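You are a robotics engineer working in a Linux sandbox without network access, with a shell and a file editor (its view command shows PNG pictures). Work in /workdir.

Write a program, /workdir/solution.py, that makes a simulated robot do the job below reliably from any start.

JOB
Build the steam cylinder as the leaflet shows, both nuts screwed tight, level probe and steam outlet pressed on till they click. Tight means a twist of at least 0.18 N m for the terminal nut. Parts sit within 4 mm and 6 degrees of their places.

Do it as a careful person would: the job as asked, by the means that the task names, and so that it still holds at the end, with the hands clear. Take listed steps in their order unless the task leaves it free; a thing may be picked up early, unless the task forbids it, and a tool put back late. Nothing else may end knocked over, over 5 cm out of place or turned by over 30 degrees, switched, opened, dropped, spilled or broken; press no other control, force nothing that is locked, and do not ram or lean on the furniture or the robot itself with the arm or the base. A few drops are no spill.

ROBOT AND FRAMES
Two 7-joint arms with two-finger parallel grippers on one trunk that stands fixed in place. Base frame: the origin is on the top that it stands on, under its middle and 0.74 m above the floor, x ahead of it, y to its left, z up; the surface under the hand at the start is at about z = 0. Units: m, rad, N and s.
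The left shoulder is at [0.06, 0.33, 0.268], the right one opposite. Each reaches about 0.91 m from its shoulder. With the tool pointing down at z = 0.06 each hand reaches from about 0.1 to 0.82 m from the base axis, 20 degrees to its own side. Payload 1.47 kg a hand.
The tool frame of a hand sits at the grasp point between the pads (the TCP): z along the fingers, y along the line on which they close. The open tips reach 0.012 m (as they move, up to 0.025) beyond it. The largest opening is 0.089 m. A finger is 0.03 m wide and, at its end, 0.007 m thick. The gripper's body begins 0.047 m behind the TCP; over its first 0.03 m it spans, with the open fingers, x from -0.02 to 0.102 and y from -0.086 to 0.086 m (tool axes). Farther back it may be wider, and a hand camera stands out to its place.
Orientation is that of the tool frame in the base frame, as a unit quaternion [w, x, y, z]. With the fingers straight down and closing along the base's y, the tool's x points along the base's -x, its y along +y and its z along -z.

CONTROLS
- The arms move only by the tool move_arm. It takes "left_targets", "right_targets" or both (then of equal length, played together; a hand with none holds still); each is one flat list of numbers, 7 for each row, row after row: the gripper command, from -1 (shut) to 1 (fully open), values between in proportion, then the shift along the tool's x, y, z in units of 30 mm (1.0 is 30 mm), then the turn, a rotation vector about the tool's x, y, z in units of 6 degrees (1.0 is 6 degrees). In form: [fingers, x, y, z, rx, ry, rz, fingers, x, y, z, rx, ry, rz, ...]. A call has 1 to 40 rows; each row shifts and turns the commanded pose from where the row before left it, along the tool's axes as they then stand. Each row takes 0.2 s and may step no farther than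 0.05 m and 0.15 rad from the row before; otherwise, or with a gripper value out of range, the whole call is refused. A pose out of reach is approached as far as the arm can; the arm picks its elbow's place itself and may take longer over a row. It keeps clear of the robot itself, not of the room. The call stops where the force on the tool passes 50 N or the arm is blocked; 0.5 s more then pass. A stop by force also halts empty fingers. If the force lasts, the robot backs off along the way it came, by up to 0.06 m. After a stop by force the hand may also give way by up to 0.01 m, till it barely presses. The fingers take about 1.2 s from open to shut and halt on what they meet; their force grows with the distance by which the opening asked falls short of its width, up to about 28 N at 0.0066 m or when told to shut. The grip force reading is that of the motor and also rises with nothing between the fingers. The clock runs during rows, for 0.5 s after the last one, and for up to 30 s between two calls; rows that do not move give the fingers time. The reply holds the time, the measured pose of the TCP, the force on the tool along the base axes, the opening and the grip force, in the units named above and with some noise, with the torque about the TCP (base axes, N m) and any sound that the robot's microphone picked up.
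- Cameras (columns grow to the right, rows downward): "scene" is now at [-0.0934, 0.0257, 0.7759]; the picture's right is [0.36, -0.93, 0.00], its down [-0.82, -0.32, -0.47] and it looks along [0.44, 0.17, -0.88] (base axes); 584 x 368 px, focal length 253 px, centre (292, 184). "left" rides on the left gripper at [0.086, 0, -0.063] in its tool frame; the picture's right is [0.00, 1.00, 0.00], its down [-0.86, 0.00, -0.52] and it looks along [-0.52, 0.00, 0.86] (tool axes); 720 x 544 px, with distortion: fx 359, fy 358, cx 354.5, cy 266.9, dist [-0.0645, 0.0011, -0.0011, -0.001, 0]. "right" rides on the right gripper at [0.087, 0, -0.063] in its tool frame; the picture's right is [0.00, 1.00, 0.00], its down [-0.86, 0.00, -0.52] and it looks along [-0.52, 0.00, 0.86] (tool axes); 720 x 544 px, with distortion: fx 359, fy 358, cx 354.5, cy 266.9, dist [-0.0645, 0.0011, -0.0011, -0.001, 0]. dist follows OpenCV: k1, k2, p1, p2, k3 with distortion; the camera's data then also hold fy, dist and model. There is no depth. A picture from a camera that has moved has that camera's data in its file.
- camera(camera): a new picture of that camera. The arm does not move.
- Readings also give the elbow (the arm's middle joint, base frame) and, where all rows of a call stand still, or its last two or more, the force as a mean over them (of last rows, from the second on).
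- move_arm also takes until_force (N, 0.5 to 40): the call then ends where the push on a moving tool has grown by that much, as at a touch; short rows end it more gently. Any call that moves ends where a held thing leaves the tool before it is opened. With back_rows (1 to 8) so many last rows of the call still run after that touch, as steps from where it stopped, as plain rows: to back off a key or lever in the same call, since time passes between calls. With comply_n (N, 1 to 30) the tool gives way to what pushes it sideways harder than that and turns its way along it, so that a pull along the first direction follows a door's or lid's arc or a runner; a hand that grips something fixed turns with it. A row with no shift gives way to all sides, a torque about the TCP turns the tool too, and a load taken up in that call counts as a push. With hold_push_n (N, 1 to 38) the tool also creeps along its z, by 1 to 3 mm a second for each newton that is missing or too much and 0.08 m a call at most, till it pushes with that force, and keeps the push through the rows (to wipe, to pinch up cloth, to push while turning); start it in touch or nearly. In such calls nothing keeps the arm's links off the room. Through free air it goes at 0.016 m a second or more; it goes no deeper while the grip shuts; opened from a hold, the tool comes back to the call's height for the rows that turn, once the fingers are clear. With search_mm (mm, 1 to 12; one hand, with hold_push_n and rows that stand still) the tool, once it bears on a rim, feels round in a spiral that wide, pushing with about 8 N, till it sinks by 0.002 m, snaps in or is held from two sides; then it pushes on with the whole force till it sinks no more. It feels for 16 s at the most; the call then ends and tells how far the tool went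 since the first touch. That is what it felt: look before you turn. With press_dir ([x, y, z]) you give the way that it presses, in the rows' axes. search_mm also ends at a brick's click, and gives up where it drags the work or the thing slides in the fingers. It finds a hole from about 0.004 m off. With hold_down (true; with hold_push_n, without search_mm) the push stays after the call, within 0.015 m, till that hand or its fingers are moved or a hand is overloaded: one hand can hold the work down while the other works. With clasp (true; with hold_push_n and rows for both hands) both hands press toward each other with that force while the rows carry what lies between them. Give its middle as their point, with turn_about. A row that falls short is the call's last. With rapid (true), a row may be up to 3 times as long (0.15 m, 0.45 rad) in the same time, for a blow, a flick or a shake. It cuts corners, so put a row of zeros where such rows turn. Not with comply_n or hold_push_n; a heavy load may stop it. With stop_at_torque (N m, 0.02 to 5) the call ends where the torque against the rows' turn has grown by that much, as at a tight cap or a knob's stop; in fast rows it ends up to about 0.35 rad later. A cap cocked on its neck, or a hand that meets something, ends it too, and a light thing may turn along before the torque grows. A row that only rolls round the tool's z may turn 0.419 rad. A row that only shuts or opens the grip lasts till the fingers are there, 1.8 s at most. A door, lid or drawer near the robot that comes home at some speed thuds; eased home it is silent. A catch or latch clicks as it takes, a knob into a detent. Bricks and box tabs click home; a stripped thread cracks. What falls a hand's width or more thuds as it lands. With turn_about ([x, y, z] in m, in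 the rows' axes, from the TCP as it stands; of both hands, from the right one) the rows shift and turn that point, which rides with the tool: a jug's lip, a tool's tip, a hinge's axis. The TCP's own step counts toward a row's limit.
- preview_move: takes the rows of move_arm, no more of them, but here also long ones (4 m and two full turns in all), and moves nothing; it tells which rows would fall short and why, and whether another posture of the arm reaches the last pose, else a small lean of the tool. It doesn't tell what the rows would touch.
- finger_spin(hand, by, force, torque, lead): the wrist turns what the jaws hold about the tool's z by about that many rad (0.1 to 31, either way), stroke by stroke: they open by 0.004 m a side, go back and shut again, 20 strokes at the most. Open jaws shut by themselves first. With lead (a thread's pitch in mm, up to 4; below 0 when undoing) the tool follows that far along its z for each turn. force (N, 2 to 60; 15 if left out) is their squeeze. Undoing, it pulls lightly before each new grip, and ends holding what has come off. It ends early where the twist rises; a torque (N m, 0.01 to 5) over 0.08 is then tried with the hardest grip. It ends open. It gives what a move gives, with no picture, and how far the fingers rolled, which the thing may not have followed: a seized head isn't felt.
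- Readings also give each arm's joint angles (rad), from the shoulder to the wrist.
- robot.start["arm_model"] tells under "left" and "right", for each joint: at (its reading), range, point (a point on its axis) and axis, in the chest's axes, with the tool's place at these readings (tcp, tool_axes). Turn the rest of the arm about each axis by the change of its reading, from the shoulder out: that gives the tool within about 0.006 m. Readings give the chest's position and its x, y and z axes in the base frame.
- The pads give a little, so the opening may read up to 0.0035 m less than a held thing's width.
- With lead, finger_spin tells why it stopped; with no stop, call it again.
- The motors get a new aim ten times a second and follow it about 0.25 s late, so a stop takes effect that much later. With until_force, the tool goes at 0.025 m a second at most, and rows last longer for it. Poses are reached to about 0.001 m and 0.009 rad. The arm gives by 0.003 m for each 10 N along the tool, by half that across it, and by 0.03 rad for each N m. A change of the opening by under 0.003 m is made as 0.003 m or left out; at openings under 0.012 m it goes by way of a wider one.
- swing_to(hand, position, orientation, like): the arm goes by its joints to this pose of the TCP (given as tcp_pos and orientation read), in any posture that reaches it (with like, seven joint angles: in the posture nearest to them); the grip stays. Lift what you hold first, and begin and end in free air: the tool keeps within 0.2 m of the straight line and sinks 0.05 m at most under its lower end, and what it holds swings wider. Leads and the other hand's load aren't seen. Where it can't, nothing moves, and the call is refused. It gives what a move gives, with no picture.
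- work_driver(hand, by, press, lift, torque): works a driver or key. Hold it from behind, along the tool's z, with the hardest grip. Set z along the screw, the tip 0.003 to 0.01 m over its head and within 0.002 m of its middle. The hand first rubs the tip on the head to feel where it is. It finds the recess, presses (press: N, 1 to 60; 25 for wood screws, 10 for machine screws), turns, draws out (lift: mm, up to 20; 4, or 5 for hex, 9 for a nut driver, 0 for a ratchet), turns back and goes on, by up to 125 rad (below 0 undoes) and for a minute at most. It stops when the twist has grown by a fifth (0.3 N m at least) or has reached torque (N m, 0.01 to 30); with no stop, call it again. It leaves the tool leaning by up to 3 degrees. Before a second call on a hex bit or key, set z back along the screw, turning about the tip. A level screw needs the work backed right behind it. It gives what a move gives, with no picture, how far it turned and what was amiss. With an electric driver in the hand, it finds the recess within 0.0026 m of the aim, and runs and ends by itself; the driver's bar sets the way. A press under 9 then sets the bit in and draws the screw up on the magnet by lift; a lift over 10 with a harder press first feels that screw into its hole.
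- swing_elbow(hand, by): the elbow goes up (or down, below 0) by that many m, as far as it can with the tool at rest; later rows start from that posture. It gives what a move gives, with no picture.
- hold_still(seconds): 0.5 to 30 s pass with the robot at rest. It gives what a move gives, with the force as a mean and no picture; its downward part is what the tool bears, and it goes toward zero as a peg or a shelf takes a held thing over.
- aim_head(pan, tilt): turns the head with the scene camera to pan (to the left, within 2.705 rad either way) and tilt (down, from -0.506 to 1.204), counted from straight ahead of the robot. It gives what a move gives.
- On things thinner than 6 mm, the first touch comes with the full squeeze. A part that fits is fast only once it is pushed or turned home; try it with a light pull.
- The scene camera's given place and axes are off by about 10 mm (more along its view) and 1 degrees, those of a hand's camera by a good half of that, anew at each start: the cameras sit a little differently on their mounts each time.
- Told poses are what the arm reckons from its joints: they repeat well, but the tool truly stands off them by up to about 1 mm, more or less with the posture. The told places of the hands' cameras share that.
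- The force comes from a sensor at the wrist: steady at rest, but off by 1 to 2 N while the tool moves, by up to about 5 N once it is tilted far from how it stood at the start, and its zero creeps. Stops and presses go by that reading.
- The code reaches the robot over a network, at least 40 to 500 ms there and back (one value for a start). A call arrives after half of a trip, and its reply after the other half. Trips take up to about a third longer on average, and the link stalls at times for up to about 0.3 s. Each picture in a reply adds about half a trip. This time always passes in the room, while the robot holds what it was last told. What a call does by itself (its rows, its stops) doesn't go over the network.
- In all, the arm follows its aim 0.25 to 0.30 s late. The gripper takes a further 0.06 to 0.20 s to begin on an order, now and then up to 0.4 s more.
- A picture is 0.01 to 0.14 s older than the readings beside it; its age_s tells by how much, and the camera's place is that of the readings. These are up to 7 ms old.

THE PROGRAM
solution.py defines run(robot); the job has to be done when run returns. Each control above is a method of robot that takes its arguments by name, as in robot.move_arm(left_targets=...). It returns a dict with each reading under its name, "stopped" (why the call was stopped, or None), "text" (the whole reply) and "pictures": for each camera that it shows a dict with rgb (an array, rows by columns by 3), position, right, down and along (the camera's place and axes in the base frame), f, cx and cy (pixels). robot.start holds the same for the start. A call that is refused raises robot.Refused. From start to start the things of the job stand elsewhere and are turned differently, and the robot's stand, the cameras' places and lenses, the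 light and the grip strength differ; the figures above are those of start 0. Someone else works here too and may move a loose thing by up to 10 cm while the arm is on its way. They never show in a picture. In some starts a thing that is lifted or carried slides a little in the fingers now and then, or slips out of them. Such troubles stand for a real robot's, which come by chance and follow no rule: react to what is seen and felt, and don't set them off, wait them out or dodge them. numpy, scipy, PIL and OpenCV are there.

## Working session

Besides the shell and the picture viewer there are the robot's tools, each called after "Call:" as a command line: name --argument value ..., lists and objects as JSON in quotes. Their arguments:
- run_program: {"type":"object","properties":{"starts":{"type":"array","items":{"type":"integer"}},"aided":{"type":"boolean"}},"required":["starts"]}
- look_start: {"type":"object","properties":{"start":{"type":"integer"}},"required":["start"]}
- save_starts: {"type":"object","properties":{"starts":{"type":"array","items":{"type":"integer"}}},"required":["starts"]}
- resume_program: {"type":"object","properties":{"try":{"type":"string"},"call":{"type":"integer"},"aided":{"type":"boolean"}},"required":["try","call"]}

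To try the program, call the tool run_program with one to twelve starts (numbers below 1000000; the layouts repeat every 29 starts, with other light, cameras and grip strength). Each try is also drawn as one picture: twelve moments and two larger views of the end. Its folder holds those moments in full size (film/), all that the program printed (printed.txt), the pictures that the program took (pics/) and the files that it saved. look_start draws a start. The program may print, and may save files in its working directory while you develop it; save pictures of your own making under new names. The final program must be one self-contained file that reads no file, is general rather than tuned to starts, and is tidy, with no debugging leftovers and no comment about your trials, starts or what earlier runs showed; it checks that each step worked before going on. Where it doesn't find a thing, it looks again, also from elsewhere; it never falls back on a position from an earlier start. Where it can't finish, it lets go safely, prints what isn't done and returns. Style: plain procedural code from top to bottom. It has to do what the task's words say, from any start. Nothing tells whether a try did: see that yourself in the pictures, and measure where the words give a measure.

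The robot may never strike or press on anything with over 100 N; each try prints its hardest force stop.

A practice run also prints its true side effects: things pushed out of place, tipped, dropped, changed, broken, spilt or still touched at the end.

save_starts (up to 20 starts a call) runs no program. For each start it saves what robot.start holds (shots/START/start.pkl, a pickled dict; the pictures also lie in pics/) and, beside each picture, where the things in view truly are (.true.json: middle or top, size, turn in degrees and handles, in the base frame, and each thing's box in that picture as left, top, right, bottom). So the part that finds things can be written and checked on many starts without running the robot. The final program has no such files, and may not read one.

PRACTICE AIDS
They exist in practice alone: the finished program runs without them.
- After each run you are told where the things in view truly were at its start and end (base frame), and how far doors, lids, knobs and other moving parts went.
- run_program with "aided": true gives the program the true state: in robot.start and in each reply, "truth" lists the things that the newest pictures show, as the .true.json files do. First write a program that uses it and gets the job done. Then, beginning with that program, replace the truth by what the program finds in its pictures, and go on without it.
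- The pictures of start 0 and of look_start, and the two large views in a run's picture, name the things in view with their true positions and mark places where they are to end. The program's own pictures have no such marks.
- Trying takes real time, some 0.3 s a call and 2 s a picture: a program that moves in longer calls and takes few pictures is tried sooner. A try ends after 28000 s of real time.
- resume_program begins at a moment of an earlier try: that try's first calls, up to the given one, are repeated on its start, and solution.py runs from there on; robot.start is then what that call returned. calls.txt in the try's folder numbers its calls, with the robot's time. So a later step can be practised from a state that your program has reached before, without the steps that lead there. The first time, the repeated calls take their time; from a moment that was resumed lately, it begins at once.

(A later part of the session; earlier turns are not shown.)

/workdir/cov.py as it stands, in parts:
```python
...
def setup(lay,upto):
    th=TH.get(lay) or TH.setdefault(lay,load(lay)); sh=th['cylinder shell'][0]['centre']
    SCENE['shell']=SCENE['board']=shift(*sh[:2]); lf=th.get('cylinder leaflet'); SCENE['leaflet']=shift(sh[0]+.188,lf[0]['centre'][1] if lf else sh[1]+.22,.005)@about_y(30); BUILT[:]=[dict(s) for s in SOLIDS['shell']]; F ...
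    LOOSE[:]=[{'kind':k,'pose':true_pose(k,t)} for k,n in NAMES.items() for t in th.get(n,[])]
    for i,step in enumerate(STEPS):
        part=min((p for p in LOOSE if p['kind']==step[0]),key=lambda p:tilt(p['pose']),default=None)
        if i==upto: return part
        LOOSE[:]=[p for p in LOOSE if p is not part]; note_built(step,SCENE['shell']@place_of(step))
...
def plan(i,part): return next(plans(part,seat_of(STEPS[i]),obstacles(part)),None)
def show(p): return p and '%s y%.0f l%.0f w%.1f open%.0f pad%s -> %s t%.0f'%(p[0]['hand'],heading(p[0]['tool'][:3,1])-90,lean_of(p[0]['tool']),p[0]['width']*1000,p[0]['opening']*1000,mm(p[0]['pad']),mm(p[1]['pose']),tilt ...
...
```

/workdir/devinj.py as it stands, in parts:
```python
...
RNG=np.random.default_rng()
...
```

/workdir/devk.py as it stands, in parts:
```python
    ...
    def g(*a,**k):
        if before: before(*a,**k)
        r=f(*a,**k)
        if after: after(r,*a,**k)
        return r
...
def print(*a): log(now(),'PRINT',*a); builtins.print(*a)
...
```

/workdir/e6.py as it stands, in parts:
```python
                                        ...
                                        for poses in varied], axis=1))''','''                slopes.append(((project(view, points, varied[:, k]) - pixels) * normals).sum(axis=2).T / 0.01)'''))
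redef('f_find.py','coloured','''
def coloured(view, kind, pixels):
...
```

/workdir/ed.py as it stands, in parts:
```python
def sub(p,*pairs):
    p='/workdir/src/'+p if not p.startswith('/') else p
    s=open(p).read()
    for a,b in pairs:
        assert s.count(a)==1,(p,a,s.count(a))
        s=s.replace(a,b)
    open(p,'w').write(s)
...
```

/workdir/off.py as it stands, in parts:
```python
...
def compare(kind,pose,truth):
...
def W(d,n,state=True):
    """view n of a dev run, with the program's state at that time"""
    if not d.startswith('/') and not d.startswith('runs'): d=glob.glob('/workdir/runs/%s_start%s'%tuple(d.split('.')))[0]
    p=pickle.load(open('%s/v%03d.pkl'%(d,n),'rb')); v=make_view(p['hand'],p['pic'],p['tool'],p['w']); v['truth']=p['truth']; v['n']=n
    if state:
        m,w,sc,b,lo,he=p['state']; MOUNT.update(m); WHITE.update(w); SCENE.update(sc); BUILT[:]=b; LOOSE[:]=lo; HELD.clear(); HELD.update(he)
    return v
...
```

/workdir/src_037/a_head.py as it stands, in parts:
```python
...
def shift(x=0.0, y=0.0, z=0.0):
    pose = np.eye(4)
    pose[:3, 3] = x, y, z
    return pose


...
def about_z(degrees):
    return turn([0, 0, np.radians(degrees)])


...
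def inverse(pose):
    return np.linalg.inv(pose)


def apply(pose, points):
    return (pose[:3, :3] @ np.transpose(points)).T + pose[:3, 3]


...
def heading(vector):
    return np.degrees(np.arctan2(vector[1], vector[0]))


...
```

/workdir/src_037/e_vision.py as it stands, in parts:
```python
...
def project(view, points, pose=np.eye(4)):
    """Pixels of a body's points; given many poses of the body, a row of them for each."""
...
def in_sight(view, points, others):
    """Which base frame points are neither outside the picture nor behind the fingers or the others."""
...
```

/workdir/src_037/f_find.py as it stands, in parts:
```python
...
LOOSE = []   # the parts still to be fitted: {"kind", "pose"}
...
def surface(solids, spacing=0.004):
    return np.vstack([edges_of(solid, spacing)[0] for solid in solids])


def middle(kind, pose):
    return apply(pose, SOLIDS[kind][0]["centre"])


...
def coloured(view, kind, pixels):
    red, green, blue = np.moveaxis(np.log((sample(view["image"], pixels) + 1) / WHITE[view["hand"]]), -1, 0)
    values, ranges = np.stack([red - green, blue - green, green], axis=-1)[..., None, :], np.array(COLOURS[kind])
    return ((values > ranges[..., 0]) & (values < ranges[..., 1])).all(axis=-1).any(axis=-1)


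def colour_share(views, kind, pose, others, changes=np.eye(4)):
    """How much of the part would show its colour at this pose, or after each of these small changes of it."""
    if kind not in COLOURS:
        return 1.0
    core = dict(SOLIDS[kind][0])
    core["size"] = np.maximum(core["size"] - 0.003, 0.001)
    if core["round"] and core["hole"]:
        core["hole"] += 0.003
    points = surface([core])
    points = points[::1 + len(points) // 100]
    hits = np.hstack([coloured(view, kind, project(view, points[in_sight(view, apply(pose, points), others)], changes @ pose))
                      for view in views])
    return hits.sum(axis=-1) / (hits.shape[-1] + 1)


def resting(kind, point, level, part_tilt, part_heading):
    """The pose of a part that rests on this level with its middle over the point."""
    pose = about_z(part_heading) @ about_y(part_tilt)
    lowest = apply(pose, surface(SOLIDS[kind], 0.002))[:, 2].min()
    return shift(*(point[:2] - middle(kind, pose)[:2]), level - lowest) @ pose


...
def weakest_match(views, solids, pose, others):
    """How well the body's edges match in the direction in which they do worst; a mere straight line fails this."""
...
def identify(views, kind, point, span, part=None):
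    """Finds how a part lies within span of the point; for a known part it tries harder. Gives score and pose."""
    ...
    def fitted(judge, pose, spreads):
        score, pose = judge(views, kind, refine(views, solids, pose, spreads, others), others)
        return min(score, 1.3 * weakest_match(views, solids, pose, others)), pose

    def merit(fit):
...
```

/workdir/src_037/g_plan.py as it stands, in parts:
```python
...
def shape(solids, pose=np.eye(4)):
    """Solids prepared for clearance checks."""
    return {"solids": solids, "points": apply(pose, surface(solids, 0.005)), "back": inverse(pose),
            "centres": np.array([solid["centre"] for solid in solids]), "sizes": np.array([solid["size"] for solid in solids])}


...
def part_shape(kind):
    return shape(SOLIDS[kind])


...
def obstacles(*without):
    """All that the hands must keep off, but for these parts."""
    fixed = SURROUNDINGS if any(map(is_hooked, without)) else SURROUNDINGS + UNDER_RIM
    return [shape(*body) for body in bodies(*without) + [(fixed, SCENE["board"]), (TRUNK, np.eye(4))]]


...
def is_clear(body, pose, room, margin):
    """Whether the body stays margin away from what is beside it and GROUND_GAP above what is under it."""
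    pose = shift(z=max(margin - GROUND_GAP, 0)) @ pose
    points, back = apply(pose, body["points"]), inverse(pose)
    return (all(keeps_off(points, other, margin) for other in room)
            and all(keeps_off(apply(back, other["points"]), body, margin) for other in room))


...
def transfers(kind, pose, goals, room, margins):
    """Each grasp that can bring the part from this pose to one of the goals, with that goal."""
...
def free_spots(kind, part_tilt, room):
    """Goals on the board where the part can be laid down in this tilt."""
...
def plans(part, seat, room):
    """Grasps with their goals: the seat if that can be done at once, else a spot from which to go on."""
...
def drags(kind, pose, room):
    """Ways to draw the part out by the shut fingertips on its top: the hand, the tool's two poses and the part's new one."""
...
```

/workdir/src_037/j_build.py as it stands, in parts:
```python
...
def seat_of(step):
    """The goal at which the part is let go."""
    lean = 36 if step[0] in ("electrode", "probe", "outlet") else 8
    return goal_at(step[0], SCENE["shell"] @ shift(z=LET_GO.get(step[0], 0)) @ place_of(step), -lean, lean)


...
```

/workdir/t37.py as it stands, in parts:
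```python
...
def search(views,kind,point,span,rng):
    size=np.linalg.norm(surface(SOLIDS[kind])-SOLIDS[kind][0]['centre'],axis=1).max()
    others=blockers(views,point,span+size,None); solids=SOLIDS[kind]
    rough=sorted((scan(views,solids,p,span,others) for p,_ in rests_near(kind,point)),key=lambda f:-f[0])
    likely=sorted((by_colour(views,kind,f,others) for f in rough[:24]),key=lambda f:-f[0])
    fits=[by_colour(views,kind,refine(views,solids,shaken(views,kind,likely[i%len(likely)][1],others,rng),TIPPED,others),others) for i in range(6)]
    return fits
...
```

```bash
cd /workdir && cat t64.py; python3 t64.py 2>&1 | cut -c1-200 | tail -90
```

```text
import glob,re,ast
for f in sorted(glob.glob('runs/0*/log.txt')):
    L=open(f).read().split('\n'); sh=None
    for i,l in enumerate(L):
        m=re.search(r' cal \w+ \S+ (\[.*?\])',l)
        if m: sh=ast.literal_eval(m[1])
        m=re.search(r'DROP (\w+) (\S+) s after pick at (\[.*?\]) now (\[.*?\])',l); inj=re.search(r'INJECT (\w+).*?(\[.*?\])',l)
        if not (m or inj) or not sh: continue
        k=(m or inj)[1]; at=[a-b for a,b in zip(ast.literal_eval(m[4]),sh)] if m else ast.literal_eval(inj[2])
        res='?'
        for l2 in L[i+1:i+40]:
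            q=re.search(r'seated v\S+ \S+ dz (\S+)',l2)
            if q: res='seat dz'+q[1]; break
            q=re.search(r'identify v\S+ (\S+) %s (\[.*?\]) t(\S+)'%k,l2)
            if q and float(q[1])>.25: p=ast.literal_eval(q[2]); res='%d,%d,%d t%d'%(p[0]-sh[0],p[1]-sh[1],p[2],float(q[3])); break
            if 'PRINT' in l2 and 'not found' in l2: res='LOST'; break
        print(f.split('/')[1].replace('_start','.'),'N' if m else 'i',k,'%d,%d,%d'%tuple(at),'>',res)
027.136 i washer 319,8,53 > -35,-219,23 t0
027.136 i nut 201,46,92 > -29,-113,19 t0
027.136 i nut 325,115,266 > 17,-83,18 t180
027.136 i outlet 208,-33,146 > -119,-266,27 t101
027.137 i strainer 479,154,101 > 124,-25,65 t0
027.137 i electrode 398,70,357 > 74,-163,92 t3
027.137 i bar 337,-2,269 > 8,-191,17 t0
027.137 i gasket 351,190,262 > seat dz4.0
027.137 i lid 406,293,262 > ?
027.137 i nut 318,-164,218 > -79,-221,19 t0
027.137 i probe 209,-152,258 > -156,-406,20 t90
027.137 i outlet 240,-127,81 > -129,-282,27 t101
028.159 N bar 91,-360,178 > 91,-359,18 t0
028.159 N gasket 50,51,198 > -4,-10,148 t12
028.159 N nut -71,-302,288 > -131,-103,19 t0
028.159 N probe 98,-347,283 > 77,-372,20 t90
028.159 N outlet -80,-354,71 > -87,-391,27 t101
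028.160 N nut -146,-92,173 > -146,-89,19 t0
028.166 N nut -78,-221,241 > -36,-343,19 t0
029.175 N probe 84,-359,291 > 75,-372,20 t90
029.178 N probe 20,-335,291 > 19,-280,19 t90
029.196 N gasket -18,164,256 > -46,172,23 t0
029.201 N strainer 157,-124,155 > 155,-125,65 t0
029.201 N bar 91,-356,212 > 85,-357,17 t0
031.210 N strainer 90,-360,375 > 186,-395,23 t105
031.214 N strainer 165,-230,371 > 251,-220,15 t90
031.214 N probe 18,-371,300 > 27,-380,20 t90
031.219 N outlet 92,-318,172 > 175,-306,22 t128
031.228 N nut -77,-279,291 > -116,-166,19 t0
031.230 N bar -129,-57,98 > -130,0,27 t0
031.230 N gasket 73,0,286 > LOST
032.2 N bar 91,-361,65 > 89,-360,17 t0
032.30 N bar -130,-53,114 > -129,0,27 t0
032.30 N bar -129,-57,286 > -128,1,28 t0
032.33 N bar 89,-302,72 > 89,-361,18 t0
032.33 i bar 25,-104,264 > -2,-142,18 t0
032.33 i bar 0,0,232 > 2,4,138 t11
032.33 i bar 3,-30,264 > 41,-7,85 t66
032.36 N strainer 277,-109,53 > 224,-78,15 t90
032.39 N bar -129,-57,77 > -129,-1,27 t0
032.39 N bar 89,-301,119 > 89,-358,18 t0
032.39 i bar 1,-5,264 > 23,3,130 t21
032.44 N bar 90,-300,289 > 91,-361,17 t0
032.44 N gasket -27,148,246 > -74,173,23 t6
032.44 i gasket 23,-55,261 > LOST
032.45 i strainer 27,-85,304 > -48,-127,28 t90
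032.45 i strainer 0,0,122 > seat dz0.3
032.54 i bar 0,0,247 > seat dz1.0
032.6 i strainer 0,0,272 > seat dz-0.1
032.9 N strainer 75,-377,152 > 75,-379,66 t0
032.9 N bar 91,-302,86 > 89,-361,17 t0
032.9 i bar 15,-64,265 > 232,-76,5 t0
032.9 N bar 95,-70,291 > 143,-75,17 t0
032.9 i bar 88,-47,264 > 149,-78,18 t0
032.9 i bar 0,0,216 > seat dz3.1
036.13 i gasket 101,-21,262 > 159,-93,24 t16
036.13 i gasket 30,68,262 > 14,62,116 t75
036.13 i gasket 16,-23,262 > 132,-88,29 t11
036.13 i gasket 59,11,262 > 141,-10,32 t14
036.14 i gasket -75,-34,262 > -141,-76,17 t6
036.14 i gasket 0,0,184 > seat dz6.9
036.14 i gasket -52,15,262 > -153,-38,24 t17
036.14 N gasket -16,-56,287 > 146,-64,17 t6
036.2 N bar -130,-58,76 > -130,-2,27 t0
036.2 N bar 90,-303,288 > 91,-360,17 t0
036.2 i gasket 0,0,241 > 15,3,149 t15
036.2 N gasket 74,19,190 > 13,0,148 t11
036.2 N gasket 79,1,187 > ?
036.21 i bar 36,-22,265 > 16,19,70 t40
036.23 N strainer 115,-44,331 > 115,-46,65 t0
036.23 i bar 14,16,264 > 61,-10,87 t90
036.24 i gasket 62,19,262 > 145,51,38 t18
036.24 i gasket 41,-23,262 > 42,-46,128 t59
036.24 i gasket 32,7,262 > 138,45,32 t6
036.24 i gasket 83,0,262 > 140,4,28 t10
036.6 i gasket 0,0,213 > seat dz-0.7
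036.9 N electrode 74,-227,206 > 74,-226,92 t1
036.9 i gasket 32,78,262 > 32,66,118 t63
036.9 i gasket 37,-38,262 > 1,-62,116 t99
037.1016 N strainer 103,-118,373 > 58,-88,27 t90
037.1016 N strainer 103,-118,373 > 58,-88,27 t90
037.1019 N bar -131,-55,136 > -131,0,28 t0
037.1019 N lid 82,190,196 > 82,192,25 t0
037.1019 N nut -146,-121,247 > -150,-121,19 t0
037.1022 N strainer 175,-270,287 > 66,-322,27 t90
037.1034 N bar 91,-362,68 > 91,-361,18 t0
037.1034 N nut -114,-143,77 > -115,-143,18 t0
037.1040 N bar 90,-300,288 > 91,-360,18 t0
037.1040 N bar 91,-361,58 > 90,-361,17 t0
037.1040 N bar 87,-218,295 > 101,-286,33 t14
```

```bash
cd /workdir && cat > mc2.py <<'EOF'
# lying strainers that fell near their way to the shell and rolled; usage: mc2.py seed count
from cov import *
import sys,time
def case(seed):
    rng=np.random.default_rng(seed)
    while True:
        lay=int(rng.integers(29)); part=setup(lay,0); c0=middle(**part); share=max(0,rng.uniform(-1.5,.7))
        c=c0+share*(SCENE['shell'][:3,3]-c0); a=rng.uniform(0,360)
        c=c+apply(about_z(a),[rng.uniform(.03,.08),0,0]); a+=rng.normal(0,20)+180*(rng.random()<.3)
        room=obstacles(part)
        def at(c):
            loc=apply(inverse(SCENE['board']),c); on=(abs(loc[:2])<(.168,.418)).all()
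            pose=resting('strainer',c,BOARD_TOP*on,90,a)
            return pose if is_clear(part_shape('strainer'),shift(z=.002)@pose,room if on else room[:1]+room[2:],0.0005) else None
        if at(c) is None: continue
        way=apply(about_z(a+90),[rng.choice([-.003,.003]),0,0]); n=int(rng.exponential(.1)/.003)
        while n and at(c+way) is not None: c=c+way; n-=1
        pose=at(c)
        if is_clear(part_shape('strainer'),shift(z=.002)@pose,room,0.0005):
            part['pose']=pose; return lay,part
def room_maker(part,seat):
    for other in sorted(LOOSE, key=lambda other: np.linalg.norm(middle(**other) - middle(**part)))[1:3]:
        if any(plans(part, seat, obstacles(part, other))):
            kind, room = other["kind"], obstacles(other)
            spots = [spot for part_tilt in STAGES.get(kind, (0,)) for spot in free_spots(kind, part_tilt, room)
                     if np.linalg.norm(middle(kind, spot["pose"]) - middle(**part)) > 0.14]
            return kind+(' movable' if any(transfers(kind, other["pose"], spots, room, (ROOMY, TIGHT))) else ' STUCK')
if __name__=='__main__':
    for seed in range(int(sys.argv[1]),int(sys.argv[1])+int(sys.argv[2])):
        lay,part=case(seed); t=time.time(); p=plan(0,part); res=show(p)
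        if not p:
            res='NONE %s drag %s'%(room_maker(part,seat_of(STEPS[0])),any(drags('strainer',part['pose'],obstacles(part))))
        m=middle(**part); print(seed,'lay',lay,(m*1000).round(),'rel',((m-SCENE['shell'][:3,3])[:2]*1000).round(),'h%.0f'%heading(part['pose'][:3,2]),res,'%.0fs'%(time.time()-t),flush=True)
EOF
(OMP_NUM_THREADS=1 timeout 560 python3 mc2.py 0 60 > a.txt 2>&1 &); OMP_NUM_THREADS=1 timeout 560 python3 mc2.py 100 60 > b.txt 2>&1; wc -l a.txt b.txt; grep -h NONE a.txt b.txt
```

```text
   60 a.txt
   60 b.txt
  120 total
38 lay 7 [718.  -0.  15.] rel [ 363. -180.] h85 NONE None drag True 73s
44 lay 11 [402. -48.  27.] rel [  47. -128.] h-157 NONE washer movable drag False 27s
144 lay 9 [708. -52.  15.] rel [ 353. -232.] h-69 NONE None drag True 66s
```

```bash
cd /workdir && cat > e.tmp.py <<'EOF'
from ed import sub
sub('f_find.py',('''    core = dict(SOLIDS[kind][0])
    core["size"] = np.maximum(core["size"] - 0.003, 0.001)
    if core["round"] and core["hole"]:
        core["hole"] += 0.003
    points = surface([core])
    points = points[::1 + len(points) // 100]
    hits = np.hstack([coloured(view, kind, project(view, points[in_sight(view, apply(pose, points), others)], changes @ pose))
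                      for view in views])
    return hits.sum(axis=-1) / (hits.shape[-1] + 1)
''','''
    def share(solid, unseen):
        core = dict(solid, size=np.maximum(solid["size"] - 0.003, 0.001))
        if core["round"] and core["hole"]:
            core["hole"] += 0.003
        points = surface([core])
        points = points[::1 + len(points) // 100]
        hits = np.hstack([coloured(view, kind, project(view, points[in_sight(view, apply(pose, points), others)], changes @ pose))
                          for view in views])
        return (hits.sum(axis=-1) + unseen) / (hits.shape[-1] + 1)

    # Only its peg tells the strainer's ends apart.
    return np.min([share(SOLIDS[kind][0], 0)] + [share(solid, 1) for solid in SOLIDS[kind] if solid["name"] == "peg"], axis=0)
'''),
('''        return min(score, 1.3 * weakest_match(views, solids, pose, others)), pose
''','''        return score if kind == "strainer" else min(score, 1.3 * weakest_match(views, solids, pose, others)), pose
'''))
EOF
python3 e.tmp.py; cat > t77.py <<'EOF'
from off import *
import re
# replay every logged strainer identification with the present code
n=0
for f in sorted(glob.glob('runs/03*/log.txt')+glob.glob('runs/029*/log.txt')):
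    d=f[:-8]
    for l in open(f):
        m=re.search(r'identify v(\S+) (\S+) strainer (\[.*?\]) t(\S+) h(\S+) ERR (\[.*?\]) true t(\S+)',l)
        if not m or (float(m[7])<5 and float(m[4])<5 and n%8): n+=bool(m); continue
        n+=1
        vs=[W(d,int(k)) for k in m[1].split(',')]
        if '1016' in d and int(m[1].split(',')[0])>72: continue
        p=np.array(eval(m[3]))/1000
        part=next((q for q in LOOSE if q['kind']=='strainer'),None) or {'kind':'strainer','pose':resting('strainer',p,BOARD_TOP,float(m[4]),float(m[5]))}
        t=time.time(); sc,pose=identify(vs,'strainer',middle(**part),0.014,part)
        print(d[5:],m[1],'was',m[2],m[6],'now %.2f'%sc,compare('strainer',pose,vs[0]['truth']),'%.1fs'%(time.time()-t),flush=True)
EOF
timeout 560 python3 t77.py
```

```text
029_start175 13,14 was 0.57 [1.1, 0.6, 0.2] now 0.57 ('strainer e[1.1, 0.6, 0.2] tilt 0/0 dyaw 0.0', False) 0.7s
029_start181 13,14 was 0.45 [-0.2, -0.4, 0.2] now 0.45 ('strainer e[-0.2, -0.4, 0.2] tilt 90/90 dyaw 0.1', np.False_) 0.6s
029_start181 15,16 was 0.47 [-0.4, -0.1, 0.0] now 0.47 ('strainer e[-0.4, -0.1, 0.0] tilt 90/90 dyaw 0.1', np.False_) 0.6s
029_start181 19,20 was 0.41 [1.1, -0.4, 0.2] now 0.41 ('strainer e[1.1, -0.4, 0.2] tilt 90/90 dyaw 0.1', np.False_) 4.6s
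029_start184 17,18 was 0.61 [-1.5, 2.0, -0.2] now 0.61 ('strainer e[-1.5, 2.0, -0.2] tilt 0/0 dyaw 0.0', False) 0.5s
029_start193 13,14 was 0.62 [-1.2, 0.3, 0.0] now 0.62 ('strainer e[-1.2, 0.3, 0.1] tilt 0/0 dyaw 0.0', False) 0.6s
029_start201 24,25 was 0.63 [-1.1, -1.3, -0.3] now 0.63 ('strainer e[-1.1, -1.3, -0.3] tilt 0/0 dyaw 0.0', False) 0.9s
031_start210 13,14 was 0.42 [-1.7, 0.0, -0.4] now 0.41 ('strainer e[-1.7, 0.1, -0.4] tilt 90/90 dyaw 0.0', np.False_) 4.5s
031_start210 15,16 was 0.46 [0.3, 0.1, -0.0] now 0.46 ('strainer e[0.3, 0.1, -0.0] tilt 90/90 dyaw 0.0', np.False_) 0.6s
031_start210 19,20 was 0.44 [0.9, -0.9, -0.1] now 0.44 ('strainer e[0.9, -0.9, -0.1] tilt 90/90 dyaw -0.3', np.False_) 0.6s
031_start210 34,35 was 0.42 [-0.2, -0.3, 1.2] now 0.42 ('strainer e[-0.2, -0.3, 1.1] tilt 105/105 dyaw -38.9', np.True_) 4.8s
031_start210 36,37 was 0.42 [-0.2, -0.2, 1.3] now 0.42 ('strainer e[-0.2, -0.2, 1.2] tilt 105/105 dyaw -38.9', np.True_) 4.6s
031_start210 40,41 was 0.41 [0.8, -1.7, 0.1] now 0.41 ('strainer e[0.8, -1.7, 0.1] tilt 90/90 dyaw 0.4', np.False_) 4.2s
031_start213 17,18 was 0.59 [-1.6, 0.1, -0.1] now 0.59 ('strainer e[-1.6, 0.1, -0.1] tilt 0/0 dyaw 0.0', False) 0.5s
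031_start214 30,31 was 0.46 [-0.7, 1.7, 0.2] now 0.46 ('strainer e[-0.7, 1.7, 0.2] tilt 90/90 dyaw 0.1', np.False_) 0.5s
031_start214 34,35 was 0.42 [-1.0, 1.8, 0.1] now 0.42 ('strainer e[-1.0, 1.8, 0.1] tilt 90/90 dyaw 0.1', np.False_) 0.5s
031_start214 38,39 was 0.41 [-0.1, 1.0, 0.5] now 0.41 ('strainer e[-0.1, 1.0, 0.5] tilt 90/90 dyaw 0.2', np.False_) 4.2s
031_start215 17,18 was 0.63 [0.3, 0.3, 0.2] now 0.63 ('strainer e[0.3, 0.3, 0.2] tilt 0/0 dyaw 0.0', False) 0.8s
031_start228 15,16 was 0.61 [1.0, -0.8, -0.4] now 0.61 ('strainer e[1.0, -0.8, -0.4] tilt 0/0 dyaw 0.0', False) 0.6s
032_start2 15,16 was 0.65 [-1.4, 0.3, 0.3] now 0.65 ('strainer e[-1.4, 0.3, 0.3] tilt 0/0 dyaw 0.0', False) 0.6s
032_start36 15,16 was 0.48 [-0.4, 0.7, 0.2] now 0.48 ('strainer e[-0.4, 0.7, 0.2] tilt 90/90 dyaw 0.2', np.False_) 0.6s
032_start36 17,18 was 0.48 [-0.4, 0.6, 0.3] now 0.48 ('strainer e[-0.4, 0.6, 0.3] tilt 90/90 dyaw 0.1', np.False_) 0.7s
032_start36 26,27 was 0.44 [-1.1, 0.6, 0.9] now 0.44 ('strainer e[-1.1, 0.6, 0.9] tilt 90/90 dyaw -0.4', np.False_) 0.5s
032_start36 28,29 was 0.40 [-0.5, 0.8, 0.5] now 0.40 ('strainer e[-0.5, 0.8, 0.5] tilt 90/90 dyaw -0.4', np.False_) 4.6s
032_start36 38,39 was 0.44 [-1.0, 0.7, 0.8] now 0.44 ('strainer e[-1.0, 0.6, 0.8] tilt 90/90 dyaw -0.5', np.False_) 0.5s
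032_start36 40,41 was 0.35 [-0.3, 0.5, 0.1] now 0.35 ('strainer e[-0.3, 0.5, 0.1] tilt 90/90 dyaw -0.5', np.False_) 4.3s
032_start44 17,18 was 0.62 [1.6, 0.0, -0.2] now 0.62 ('strainer e[1.6, 0.0, -0.2] tilt 0/0 dyaw 0.0', False) 0.5s
032_start45 26,27 was 0.43 [0.0, 0.0, 1.0] now 0.43 ('strainer e[0.1, 0.1, 0.9] tilt 90/90 dyaw -0.2', np.False_) 1.0s
032_start45 46,47 was 0.44 [-0.1, -0.3, 1.1] now 0.44 ('strainer e[-0.1, -0.3, 1.1] tilt 90/90 dyaw -0.2', np.False_) 0.7s
032_start45 50,51 was 0.44 [-0.2, -1.4, 0.7] now 0.44 ('strainer e[-0.2, -1.4, 0.7] tilt 90/90 dyaw -0.2', np.False_) 0.6s
032_start54 15,16 was 0.61 [-0.4, -0.0, 0.2] now 0.61 ('strainer e[-0.4, -0.0, 0.2] tilt 0/0 dyaw 0.0', False) 0.6s
035_start22 17,18 was 0.57 [-1.2, -0.6, 0.1] now 0.57 ('strainer e[-1.2, -0.6, 0.1] tilt 0/0 dyaw 0.0', False) 0.6s
036_start2 15,16 was 0.65 [-1.3, 0.3, 0.3] now 0.65 ('strainer e[-1.3, 0.3, 0.3] tilt 0/0 dyaw 0.0', False) 0.6s
036_start24 15,16 was 0.63 [-0.8, -1.3, 0.4] now 0.63 ('strainer e[-0.8, -1.3, 0.4] tilt 0/0 dyaw 0.0', False) 0.5s
037_start1016 26,27 was 0.34 [20.3, 0.2, 0.3] now 0.46 ('strainer e[0.2, 0.3, 0.3] tilt 90/90 dyaw -0.3', np.False_) 0.5s
037_start1016 30,31 was 0.34 [22.8, 0.3, 0.1] now 0.44 ('strainer e[-0.4, 0.5, 0.1] tilt 90/90 dyaw -0.3', np.False_) 0.5s
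037_start1016 41,42 was 0.36 [0.9, 0.6, 0.7] now 0.45 ('strainer e[0.2, 0.5, 0.7] tilt 90/90 dyaw -0.3', np.False_) 0.5s
037_start1016 45,46 was 0.33 [21.6, 0.2, 0.2] now 0.46 ('strainer e[0.1, 0.3, 0.0] tilt 90/90 dyaw -0.2', np.False_) 0.5s
037_start1016 54,55 was 0.32 [21.3, 0.3, 0.6] now 0.46 ('strainer e[0.1, 0.4, 0.5] tilt 90/90 dyaw -0.3', np.False_) 0.5s
037_start1016 58,59 was 0.35 [20.5, 0.3, 0.3] now 0.47 ('strainer e[0.2, 0.5, 0.4] tilt 90/90 dyaw -0.3', np.False_) 0.5s
037_start1016 67,68 was 0.41 [-0.2, -0.1, -0.2] now 0.49 ('strainer e[-0.2, -0.1, -0.2] tilt 90/90 dyaw -0.6', np.False_) 0.6s
037_start1016 71,72 was 0.37 [-0.6, -0.1, -0.2] now 0.50 ('strainer e[-0.6, -0.1, -0.2] tilt 90/90 dyaw -0.6', np.False_) 0.6s
037_start1019 15,16 was 0.62 [1.2, 0.7, 0.2] now 0.62 ('strainer e[1.2, 0.7, 0.2] tilt 0/0 dyaw 0.0', False) 0.5s
037_start1022 13,14 was 0.41 [0.2, 0.9, 0.2] now 0.41 ('strainer e[0.2, 0.9, 0.2] tilt 90/90 dyaw 0.4', np.False_) 4.6s
037_start1022 15,16 was 0.40 [0.1, 0.9, 0.3] now 0.40 ('strainer e[0.1, 0.9, 0.3] tilt 90/90 dyaw 0.2', np.False_) 4.2s
037_start1022 24,25 was 0.54 [1.9, 0.7, 0.5] now 0.55 ('strainer e[1.9, 0.7, 0.5] tilt 90/90 dyaw -0.4', np.False_) 0.5s
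037_start1022 28,29 was 0.55 [1.9, 0.9, 0.2] now 0.55 ('strainer e[1.9, 0.9, 0.2] tilt 90/90 dyaw -0.4', np.False_) 0.5s
037_start1026 15,16 was 0.55 [0.9, -1.4, -0.4] now 0.55 ('strainer e[0.9, -1.4, -0.4] tilt 0/0 dyaw 0.0', False) 0.7s
037_start1040 13,14 was 0.62 [-1.0, 0.6, 0.3] now 0.62 ('strainer e[-1.0, 0.6, 0.3] tilt 0/0 dyaw 0.0', False) 0.5s
```

```bash
cd /workdir && cat devinj.py loader_inj.py loader.py; cat devk.py | head -120; cat allmock.sh
```

```text
# practice only: drops one kind of part again and again near the shell
RNG=np.random.default_rng()
INJ={'left':0}
present0=present
def present(hand,goal,height):
    g=HELD[hand]
    if INJ['left'] and goal['leans'][1]<40:
        INJ['left']-=1; INJ['tries']=0
        tool=next(placements(dict(g,grip=g['planned']),goal,obstacles())); top=next(tops(hand,tool,riding(hand))); park(other_hand(hand)); lift_clear(hand)
        if RNG.random()<.9:
            d=apply(about_z(RNG.uniform(0,360)),[RNG.uniform(.03,.09) if g['kind']=='gasket' else RNG.uniform(0,.05),0,0])[:2]; travel(hand,shift(*d)@top@about_z(RNG.uniform(-1,1)*np.linalg.norm(d)*400))
        else:
            travel(hand,top); move(hand,shift(z=RNG.uniform(0,1)*(tool[2,3]+height-top[2,3]))@top)
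        log(now(),'  INJECT',g['kind'],r1(middle(g['kind'],AIM[hand]@g['grip'])-SCENE['shell'][:3,3]))
        jaws(hand,g['width']+.006); jaws(hand,0); raise Trouble('injected')
    return present0(hand,goal,height)
def run(robot):
    connect(robot)
    take_stock([s[0] for s in STEPS],get_bearings()); target=RNG.choice(TARGETS); log('TARGET',target)
    for i,step in enumerate(STEPS):
        INJ.update(left=4*(step[0]==target),tries=0); k=0
        while INJ['tries']<3:
            INJ['tries']+=1
            try: do_step(i,k>0); log(now(),'RESULT',step[0],'ok',k); break
            except Trouble as t: log(now(),'PRINT',t); k+=1
            except Exception: log(traceback.format_exc()); return
        else:
            log(now(),'RESULT',step[0],'FAILED',[(t['centre'],t['tilt'],t['yaw']) for t in TRUTH['last'] if step[0] in t['name']]); return
        if step[0]==target: return
TARGETS=['bar','gasket','gasket','gasket']
import glob
SAVE=True
for f in sorted(glob.glob('/workdir/src/*.py'))+['/workdir/devk.py','/workdir/devinj.py']: exec(compile(open(f).read(),f,'exec'))
import glob
SAVE=True
for f in sorted(glob.glob('/workdir/src/*.py'))+['/workdir/devk.py']: exec(compile(open(f).read(),f,'exec'))
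# dev logging wrapped round the solution's functions
import pickle, builtins, time, traceback
def log(*a): builtins.print(*a,file=open('log.txt','a'))
def r1(v,k=1000): return np.round(np.array(v)*k,1).tolist()
def now(): return '%6.1f %4.0f #%d'%(ROBOT['now']['time_s'],time.process_time(),NCALL[0])
PRESS=[]; NCALL=[0]; TRUTH={}; NPIC=[0]
HH={'strainer':108,'electrode':160,'bar':10,'gasket':5,'lid':24,'washer':5,'nut':14,'probe':56,'outlet':46}
def compare(kind,pose):
    c=apply(pose,[0,0,HH[kind]/2000]); ts=[t for t in TRUTH.get('last',[]) if kind in t['name']]
    o='%s %s t%.1f h%.0f'%(kind,r1(c),tilt(pose),heading(pose[:3,2] if 20<tilt(pose)<160 else pose[:3,0]))
    if not ts: return o
    t=min(ts,key=lambda t:np.linalg.norm(c-t['centre']))
    return o+' ERR %s true t%d y%d'%(r1(c-t['centre']),t['tilt'],t['yaw'])
def wrap(name,after=None,before=None):
    f=globals()[name]
    def g(*a,**k):
        if before: before(*a,**k)
        r=f(*a,**k)
        if after: after(r,*a,**k)
        return r
    globals()[name]=g
def a_call(r,control,**k):
    NCALL[0]+=1
    if r.get('truth') and r.get('pictures'): TRUTH['last']=r['truth']
    h=k.get('hand') or k.get('camera') or ('left' if 'left_targets' in k else 'right')
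    t=[l for l in r['text'].split('\n') if l.strip() and not l.startswith(('left_','right_','chest','head','time_s','left joints','right joints'))]
    t=' | '.join(t).replace('the force on the tool changed by as much as was asked; the commanded pose now lies on the row\'s line, as far along as the tool got','TOUCH')
    if control=='camera': builtins.print(now(),'camera',h,file=open('calls.log','a')); return
    line=(now(),control[:5],h[0],{a:b for a,b in k.items() if a in('until_force','hold_push_n','search_mm')} or '','p',r1(r[h+'_tcp_pos']),'y%.0f l%.0f'%(heading(tool_pose(h)[:3,1])-90,lean_of(tool_pose(h))),'q',np.round(np.degrees(r[h+'_joint angles'])).astype(int).tolist(),'F',r[h+'_wrist_force'],'w',r[h+'_gripper_width'],t[:300])
    builtins.print(*line,file=open('calls.log','a'))
    if 'stop_at_torque' in k: PRESS[:]=PRESS[-1:]+[r[h+'_wrist_force']]; t+=' before %s'%PRESS[0]; line+=(PRESS[0],)
    if 'left the tool' in t and PICKT[1]: log(now(),'  DROP',PICKT[1]['kind'],'%.1f s after pick at'%(r['time_s']-PICKT[0]),r1(PICKT[1]['tool'][:3,3]),'now',r1(r[h+'_tcp_pos']),control,'thud' in t); return
    if 'hold_push_n' in k or 'heard' in t or control=='finger_spin' or (r['stopped'] and 'TOUCH' not in t): log('   ',*line)
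wrap('call',a_call)
def a_look(v,hand):
    v['n']=NPIC[0]=NPIC[0]+1
    if SAVE: pickle.dump(dict(pic=v['lens'],hand=hand,tool=v['tool'],w=v['opening'],truth=TRUTH.get('last'),state=(MOUNT,WHITE,SCENE,BUILT,LOOSE,HELD)),open('v%03d.pkl'%v['n'],'wb'))
wrap('look',a_look)
def vs(views): return 'v'+','.join(str(v['n']) for v in views)
wrap('calibrate',lambda r,h,a,b:log(now(),'cal',h,'%.2f'%r,r1(SCENE['shell'][:3,3]),'%.1f'%heading(SCENE['shell'][:3,0]),r1(MOUNT[h][:3,3])))
wrap('take_stock',lambda r,k,v=None:log(now(),'stock',len(LOOSE),'of',len(k),' '.join('%s%s t%.0f'%(p['kind'][0],np.round(middle(p['kind'],p['pose'])[:2]*1000).astype(int).tolist(),tilt(p['pose'])) for p in LOOSE)))
LEAD=[0]
leads0=leads
def leads(v,k,c):
    for i,(s,p) in enumerate(leads0(v,k,c)):
        if s<SURE or i>=c: log(now(),'  lead',i,vs(v),'%.2f'%s,compare(k,p))
        yield s,p
wrap('identify',lambda r,v,k,*a:len(a)<3 or log(now(),'  identify',vs(v),'%.2f'%r[0],compare(k,r[1]) if r[1] is not None else None))
def kind_of(solids): return next((k for k in HH if SOLIDS[k] is solids),None)
INSEAT=[0]
wrap('find_seated',lambda r,s:(INSEAT.__setitem__(0,0),log(now(),'  seated',SEAT[-1][0] if SEAT else None,'%.2f'%max([0]+[x[1] for x in SEAT]),None if r is None else 'dz %.1f '%((r-place_of(s))[2,3]*1000)+compare(s[0],r))),lambda s:(INSEAT.__setitem__(0,1),SEAT.clear()))
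SEAT=[]
wrap('by_colour',lambda r,v,*a:INSEAT[0] and SEAT.append((vs(v),r[0])))
wrap('follow',lambda r,v,s,p,*a:kind_of(s) and not INSEAT[0] and log(now(),'  follow',vs(v),'%.2f'%r[0],'d',r1(middle(kind_of(s),r[1])-middle(kind_of(s),p)),compare(kind_of(s),r[1])))
wrap('come_down_on',lambda r,p,g:r or log(now(),'  UNREACHABLE'),lambda p,g:log(now(),'  grasp',g['hand'],'y%.0f l%.0f'%(heading(g['tool'][:3,1])-90,lean_of(g['tool'])),r1(g['tool'][:3,3]),'w',g.get('width'),'open %.4f'%g['opening'],'pad',r1(g['pad'][:3,3]) if 'pad' in g else ''))
BEST=[]
wrap('refine',lambda r,*a:BEST.append(round(r[0],2)))
def a_grip(r,v,g):
    d=inverse(g['pad'])@r@inverse(g['planned'])@g['pad']
    log(now(),'  grip',vs([v]),max(BEST+[0]),'d',r1(d[:3,3]),r1(turn_vector(d),57.3),'w',v['opening'],compare(g['kind'],v['tool']@r),'PRIOR',compare(g['kind'],v['tool']@g['grip']).split('ERR')[-1].split('true')[0])
wrap('measure_grip',a_grip,lambda *a:BEST.clear())
wrap('review_cylinder',lambda r,v,o:log(now(),'  review',vs(v),r1(SCENE['shell'][:3,3]),'%.1f'%heading(SCENE['shell'][:3,0]),' '.join(s['name'][0]+str(r1(s['centre'][:2])) for s in BUILT if s['name'] in PINS and not s.get('held')),[t['centre'] for t in TRUTH.get('last',[]) if 'shell' in t['name']]))
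wrap('sink',lambda r,h,g,l:log(now(),'  sink',r,'dz %.1f'%((tool_pose(h)[2,3]-l)*1000),'F',reading(h,'wrist_force')))
wrap('lay_down',None,lambda h,s:log(now(),'  lay down at',r1(s['pose'][:3,3]),'t%.0f'%tilt(s['pose'])))
def b_step(i,again):
    step=STEPS[i]
    pickle.dump((MOUNT,WHITE,SCENE,BUILT,LOOSE,AIM,OPENING),open('state%02d.pkl'%STEPS.index(step),'wb')); log(now(),'STEP',STEPS.index(step),step[0])
wrap('do_step',None,b_step)
def reachable(hand, goal):
    t=ROBOT["robot"].preview_move(**rows_to(hand, goal, 0.04))["text"]
    if "every row is in reach" not in t: log(now(),'  PREVIEW',hand,r1(goal[:3,3]),'y%.0f l%.0f'%(heading(goal[:3,1])-90,lean_of(goal)),t[:300].replace('\n',' '))
    return "every row is in reach" in t
wrap('swing',lambda r,h,g:r or log(now(),'  NOSWING',h,r1(g[:3,3]),'y%.0f l%.0f'%(heading(g[:3,1])-90,lean_of(g))))
PICKT=[0,None]
wrap('pick',lambda r,p,g:PICKT.__setitem__(slice(0,2),[ROBOT['now']['time_s'],g]))
def print(*a): log(now(),'PRINT',*a); builtins.print(*a)
run0=run
def run(robot):
    try: run0(robot)
    except Exception: log(traceback.format_exc()); builtins.print('CRASH')
seq 0 28 | xargs -P2 -I{} sh -c 'python3 mock.py {} > /tmp/mock{}.txt 2>&1'
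for i in $(seq 0 28); do echo "$(tail -1 /tmp/mock$i.txt) picks $(grep -c ' w[1-9]' /tmp/mock$i.txt) $(grep -h -E 'Setback|Not done|Error' /tmp/mock$i.txt | head -2 | tr '\n' ' ')"; done
```

```bash
cd /workdir && cat > e.tmp.py <<'EOF'
s=open('devinj.py').read()
s=s.replace("[RNG.uniform(.03,.09) if g['kind']=='gasket' else RNG.uniform(0,.05),0,0])[:2];","[RNG.uniform(.03,.09) if g['kind']=='gasket' else RNG.uniform(0,.05),0,0])[:2]\n            if g['kind']=='strainer': d=np.array([RNG.uniform(-.05,.16),RNG.uniform(-.36,-.06)]) if RNG.random()<.7 else d*2\n           ")
s=s.replace("np.linalg.norm(d)*400))","min(.09,np.linalg.norm(d))*400))")
s=s.replace("TARGETS=['bar','gasket','gasket','gasket']","TARGETS=['strainer']")
open('devinj.py','w').write(s)
EOF
python3 e.tmp.py; sed -n 5,18p devinj.py; cp loader_inj.py solution.py
```

```text
def present(hand,goal,height):
    g=HELD[hand]
    if INJ['left'] and goal['leans'][1]<40:
        INJ['left']-=1; INJ['tries']=0
        tool=next(placements(dict(g,grip=g['planned']),goal,obstacles())); top=next(tops(hand,tool,riding(hand))); park(other_hand(hand)); lift_clear(hand)
        if RNG.random()<.9:
            d=apply(about_z(RNG.uniform(0,360)),[RNG.uniform(.03,.09) if g['kind']=='gasket' else RNG.uniform(0,.05),0,0])[:2]
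            if g['kind']=='strainer': d=np.array([RNG.uniform(-.05,.16),RNG.uniform(-.36,-.06)]) if RNG.random()<.7 else d*2
            travel(hand,shift(*d)@top@about_z(RNG.uniform(-1,1)*min(.09,np.linalg.norm(d))*400))
        else:
            travel(hand,top); move(hand,shift(z=RNG.uniform(0,1)*(tool[2,3]+height-top[2,3]))@top)
        log(now(),'  INJECT',g['kind'],r1(middle(g['kind'],AIM[hand]@g['grip'])-SCENE['shell'][:3,3]))
        jaws(hand,g['width']+.006); jaws(hand,0); raise Trouble('injected')
    return present0(hand,goal,height)
```

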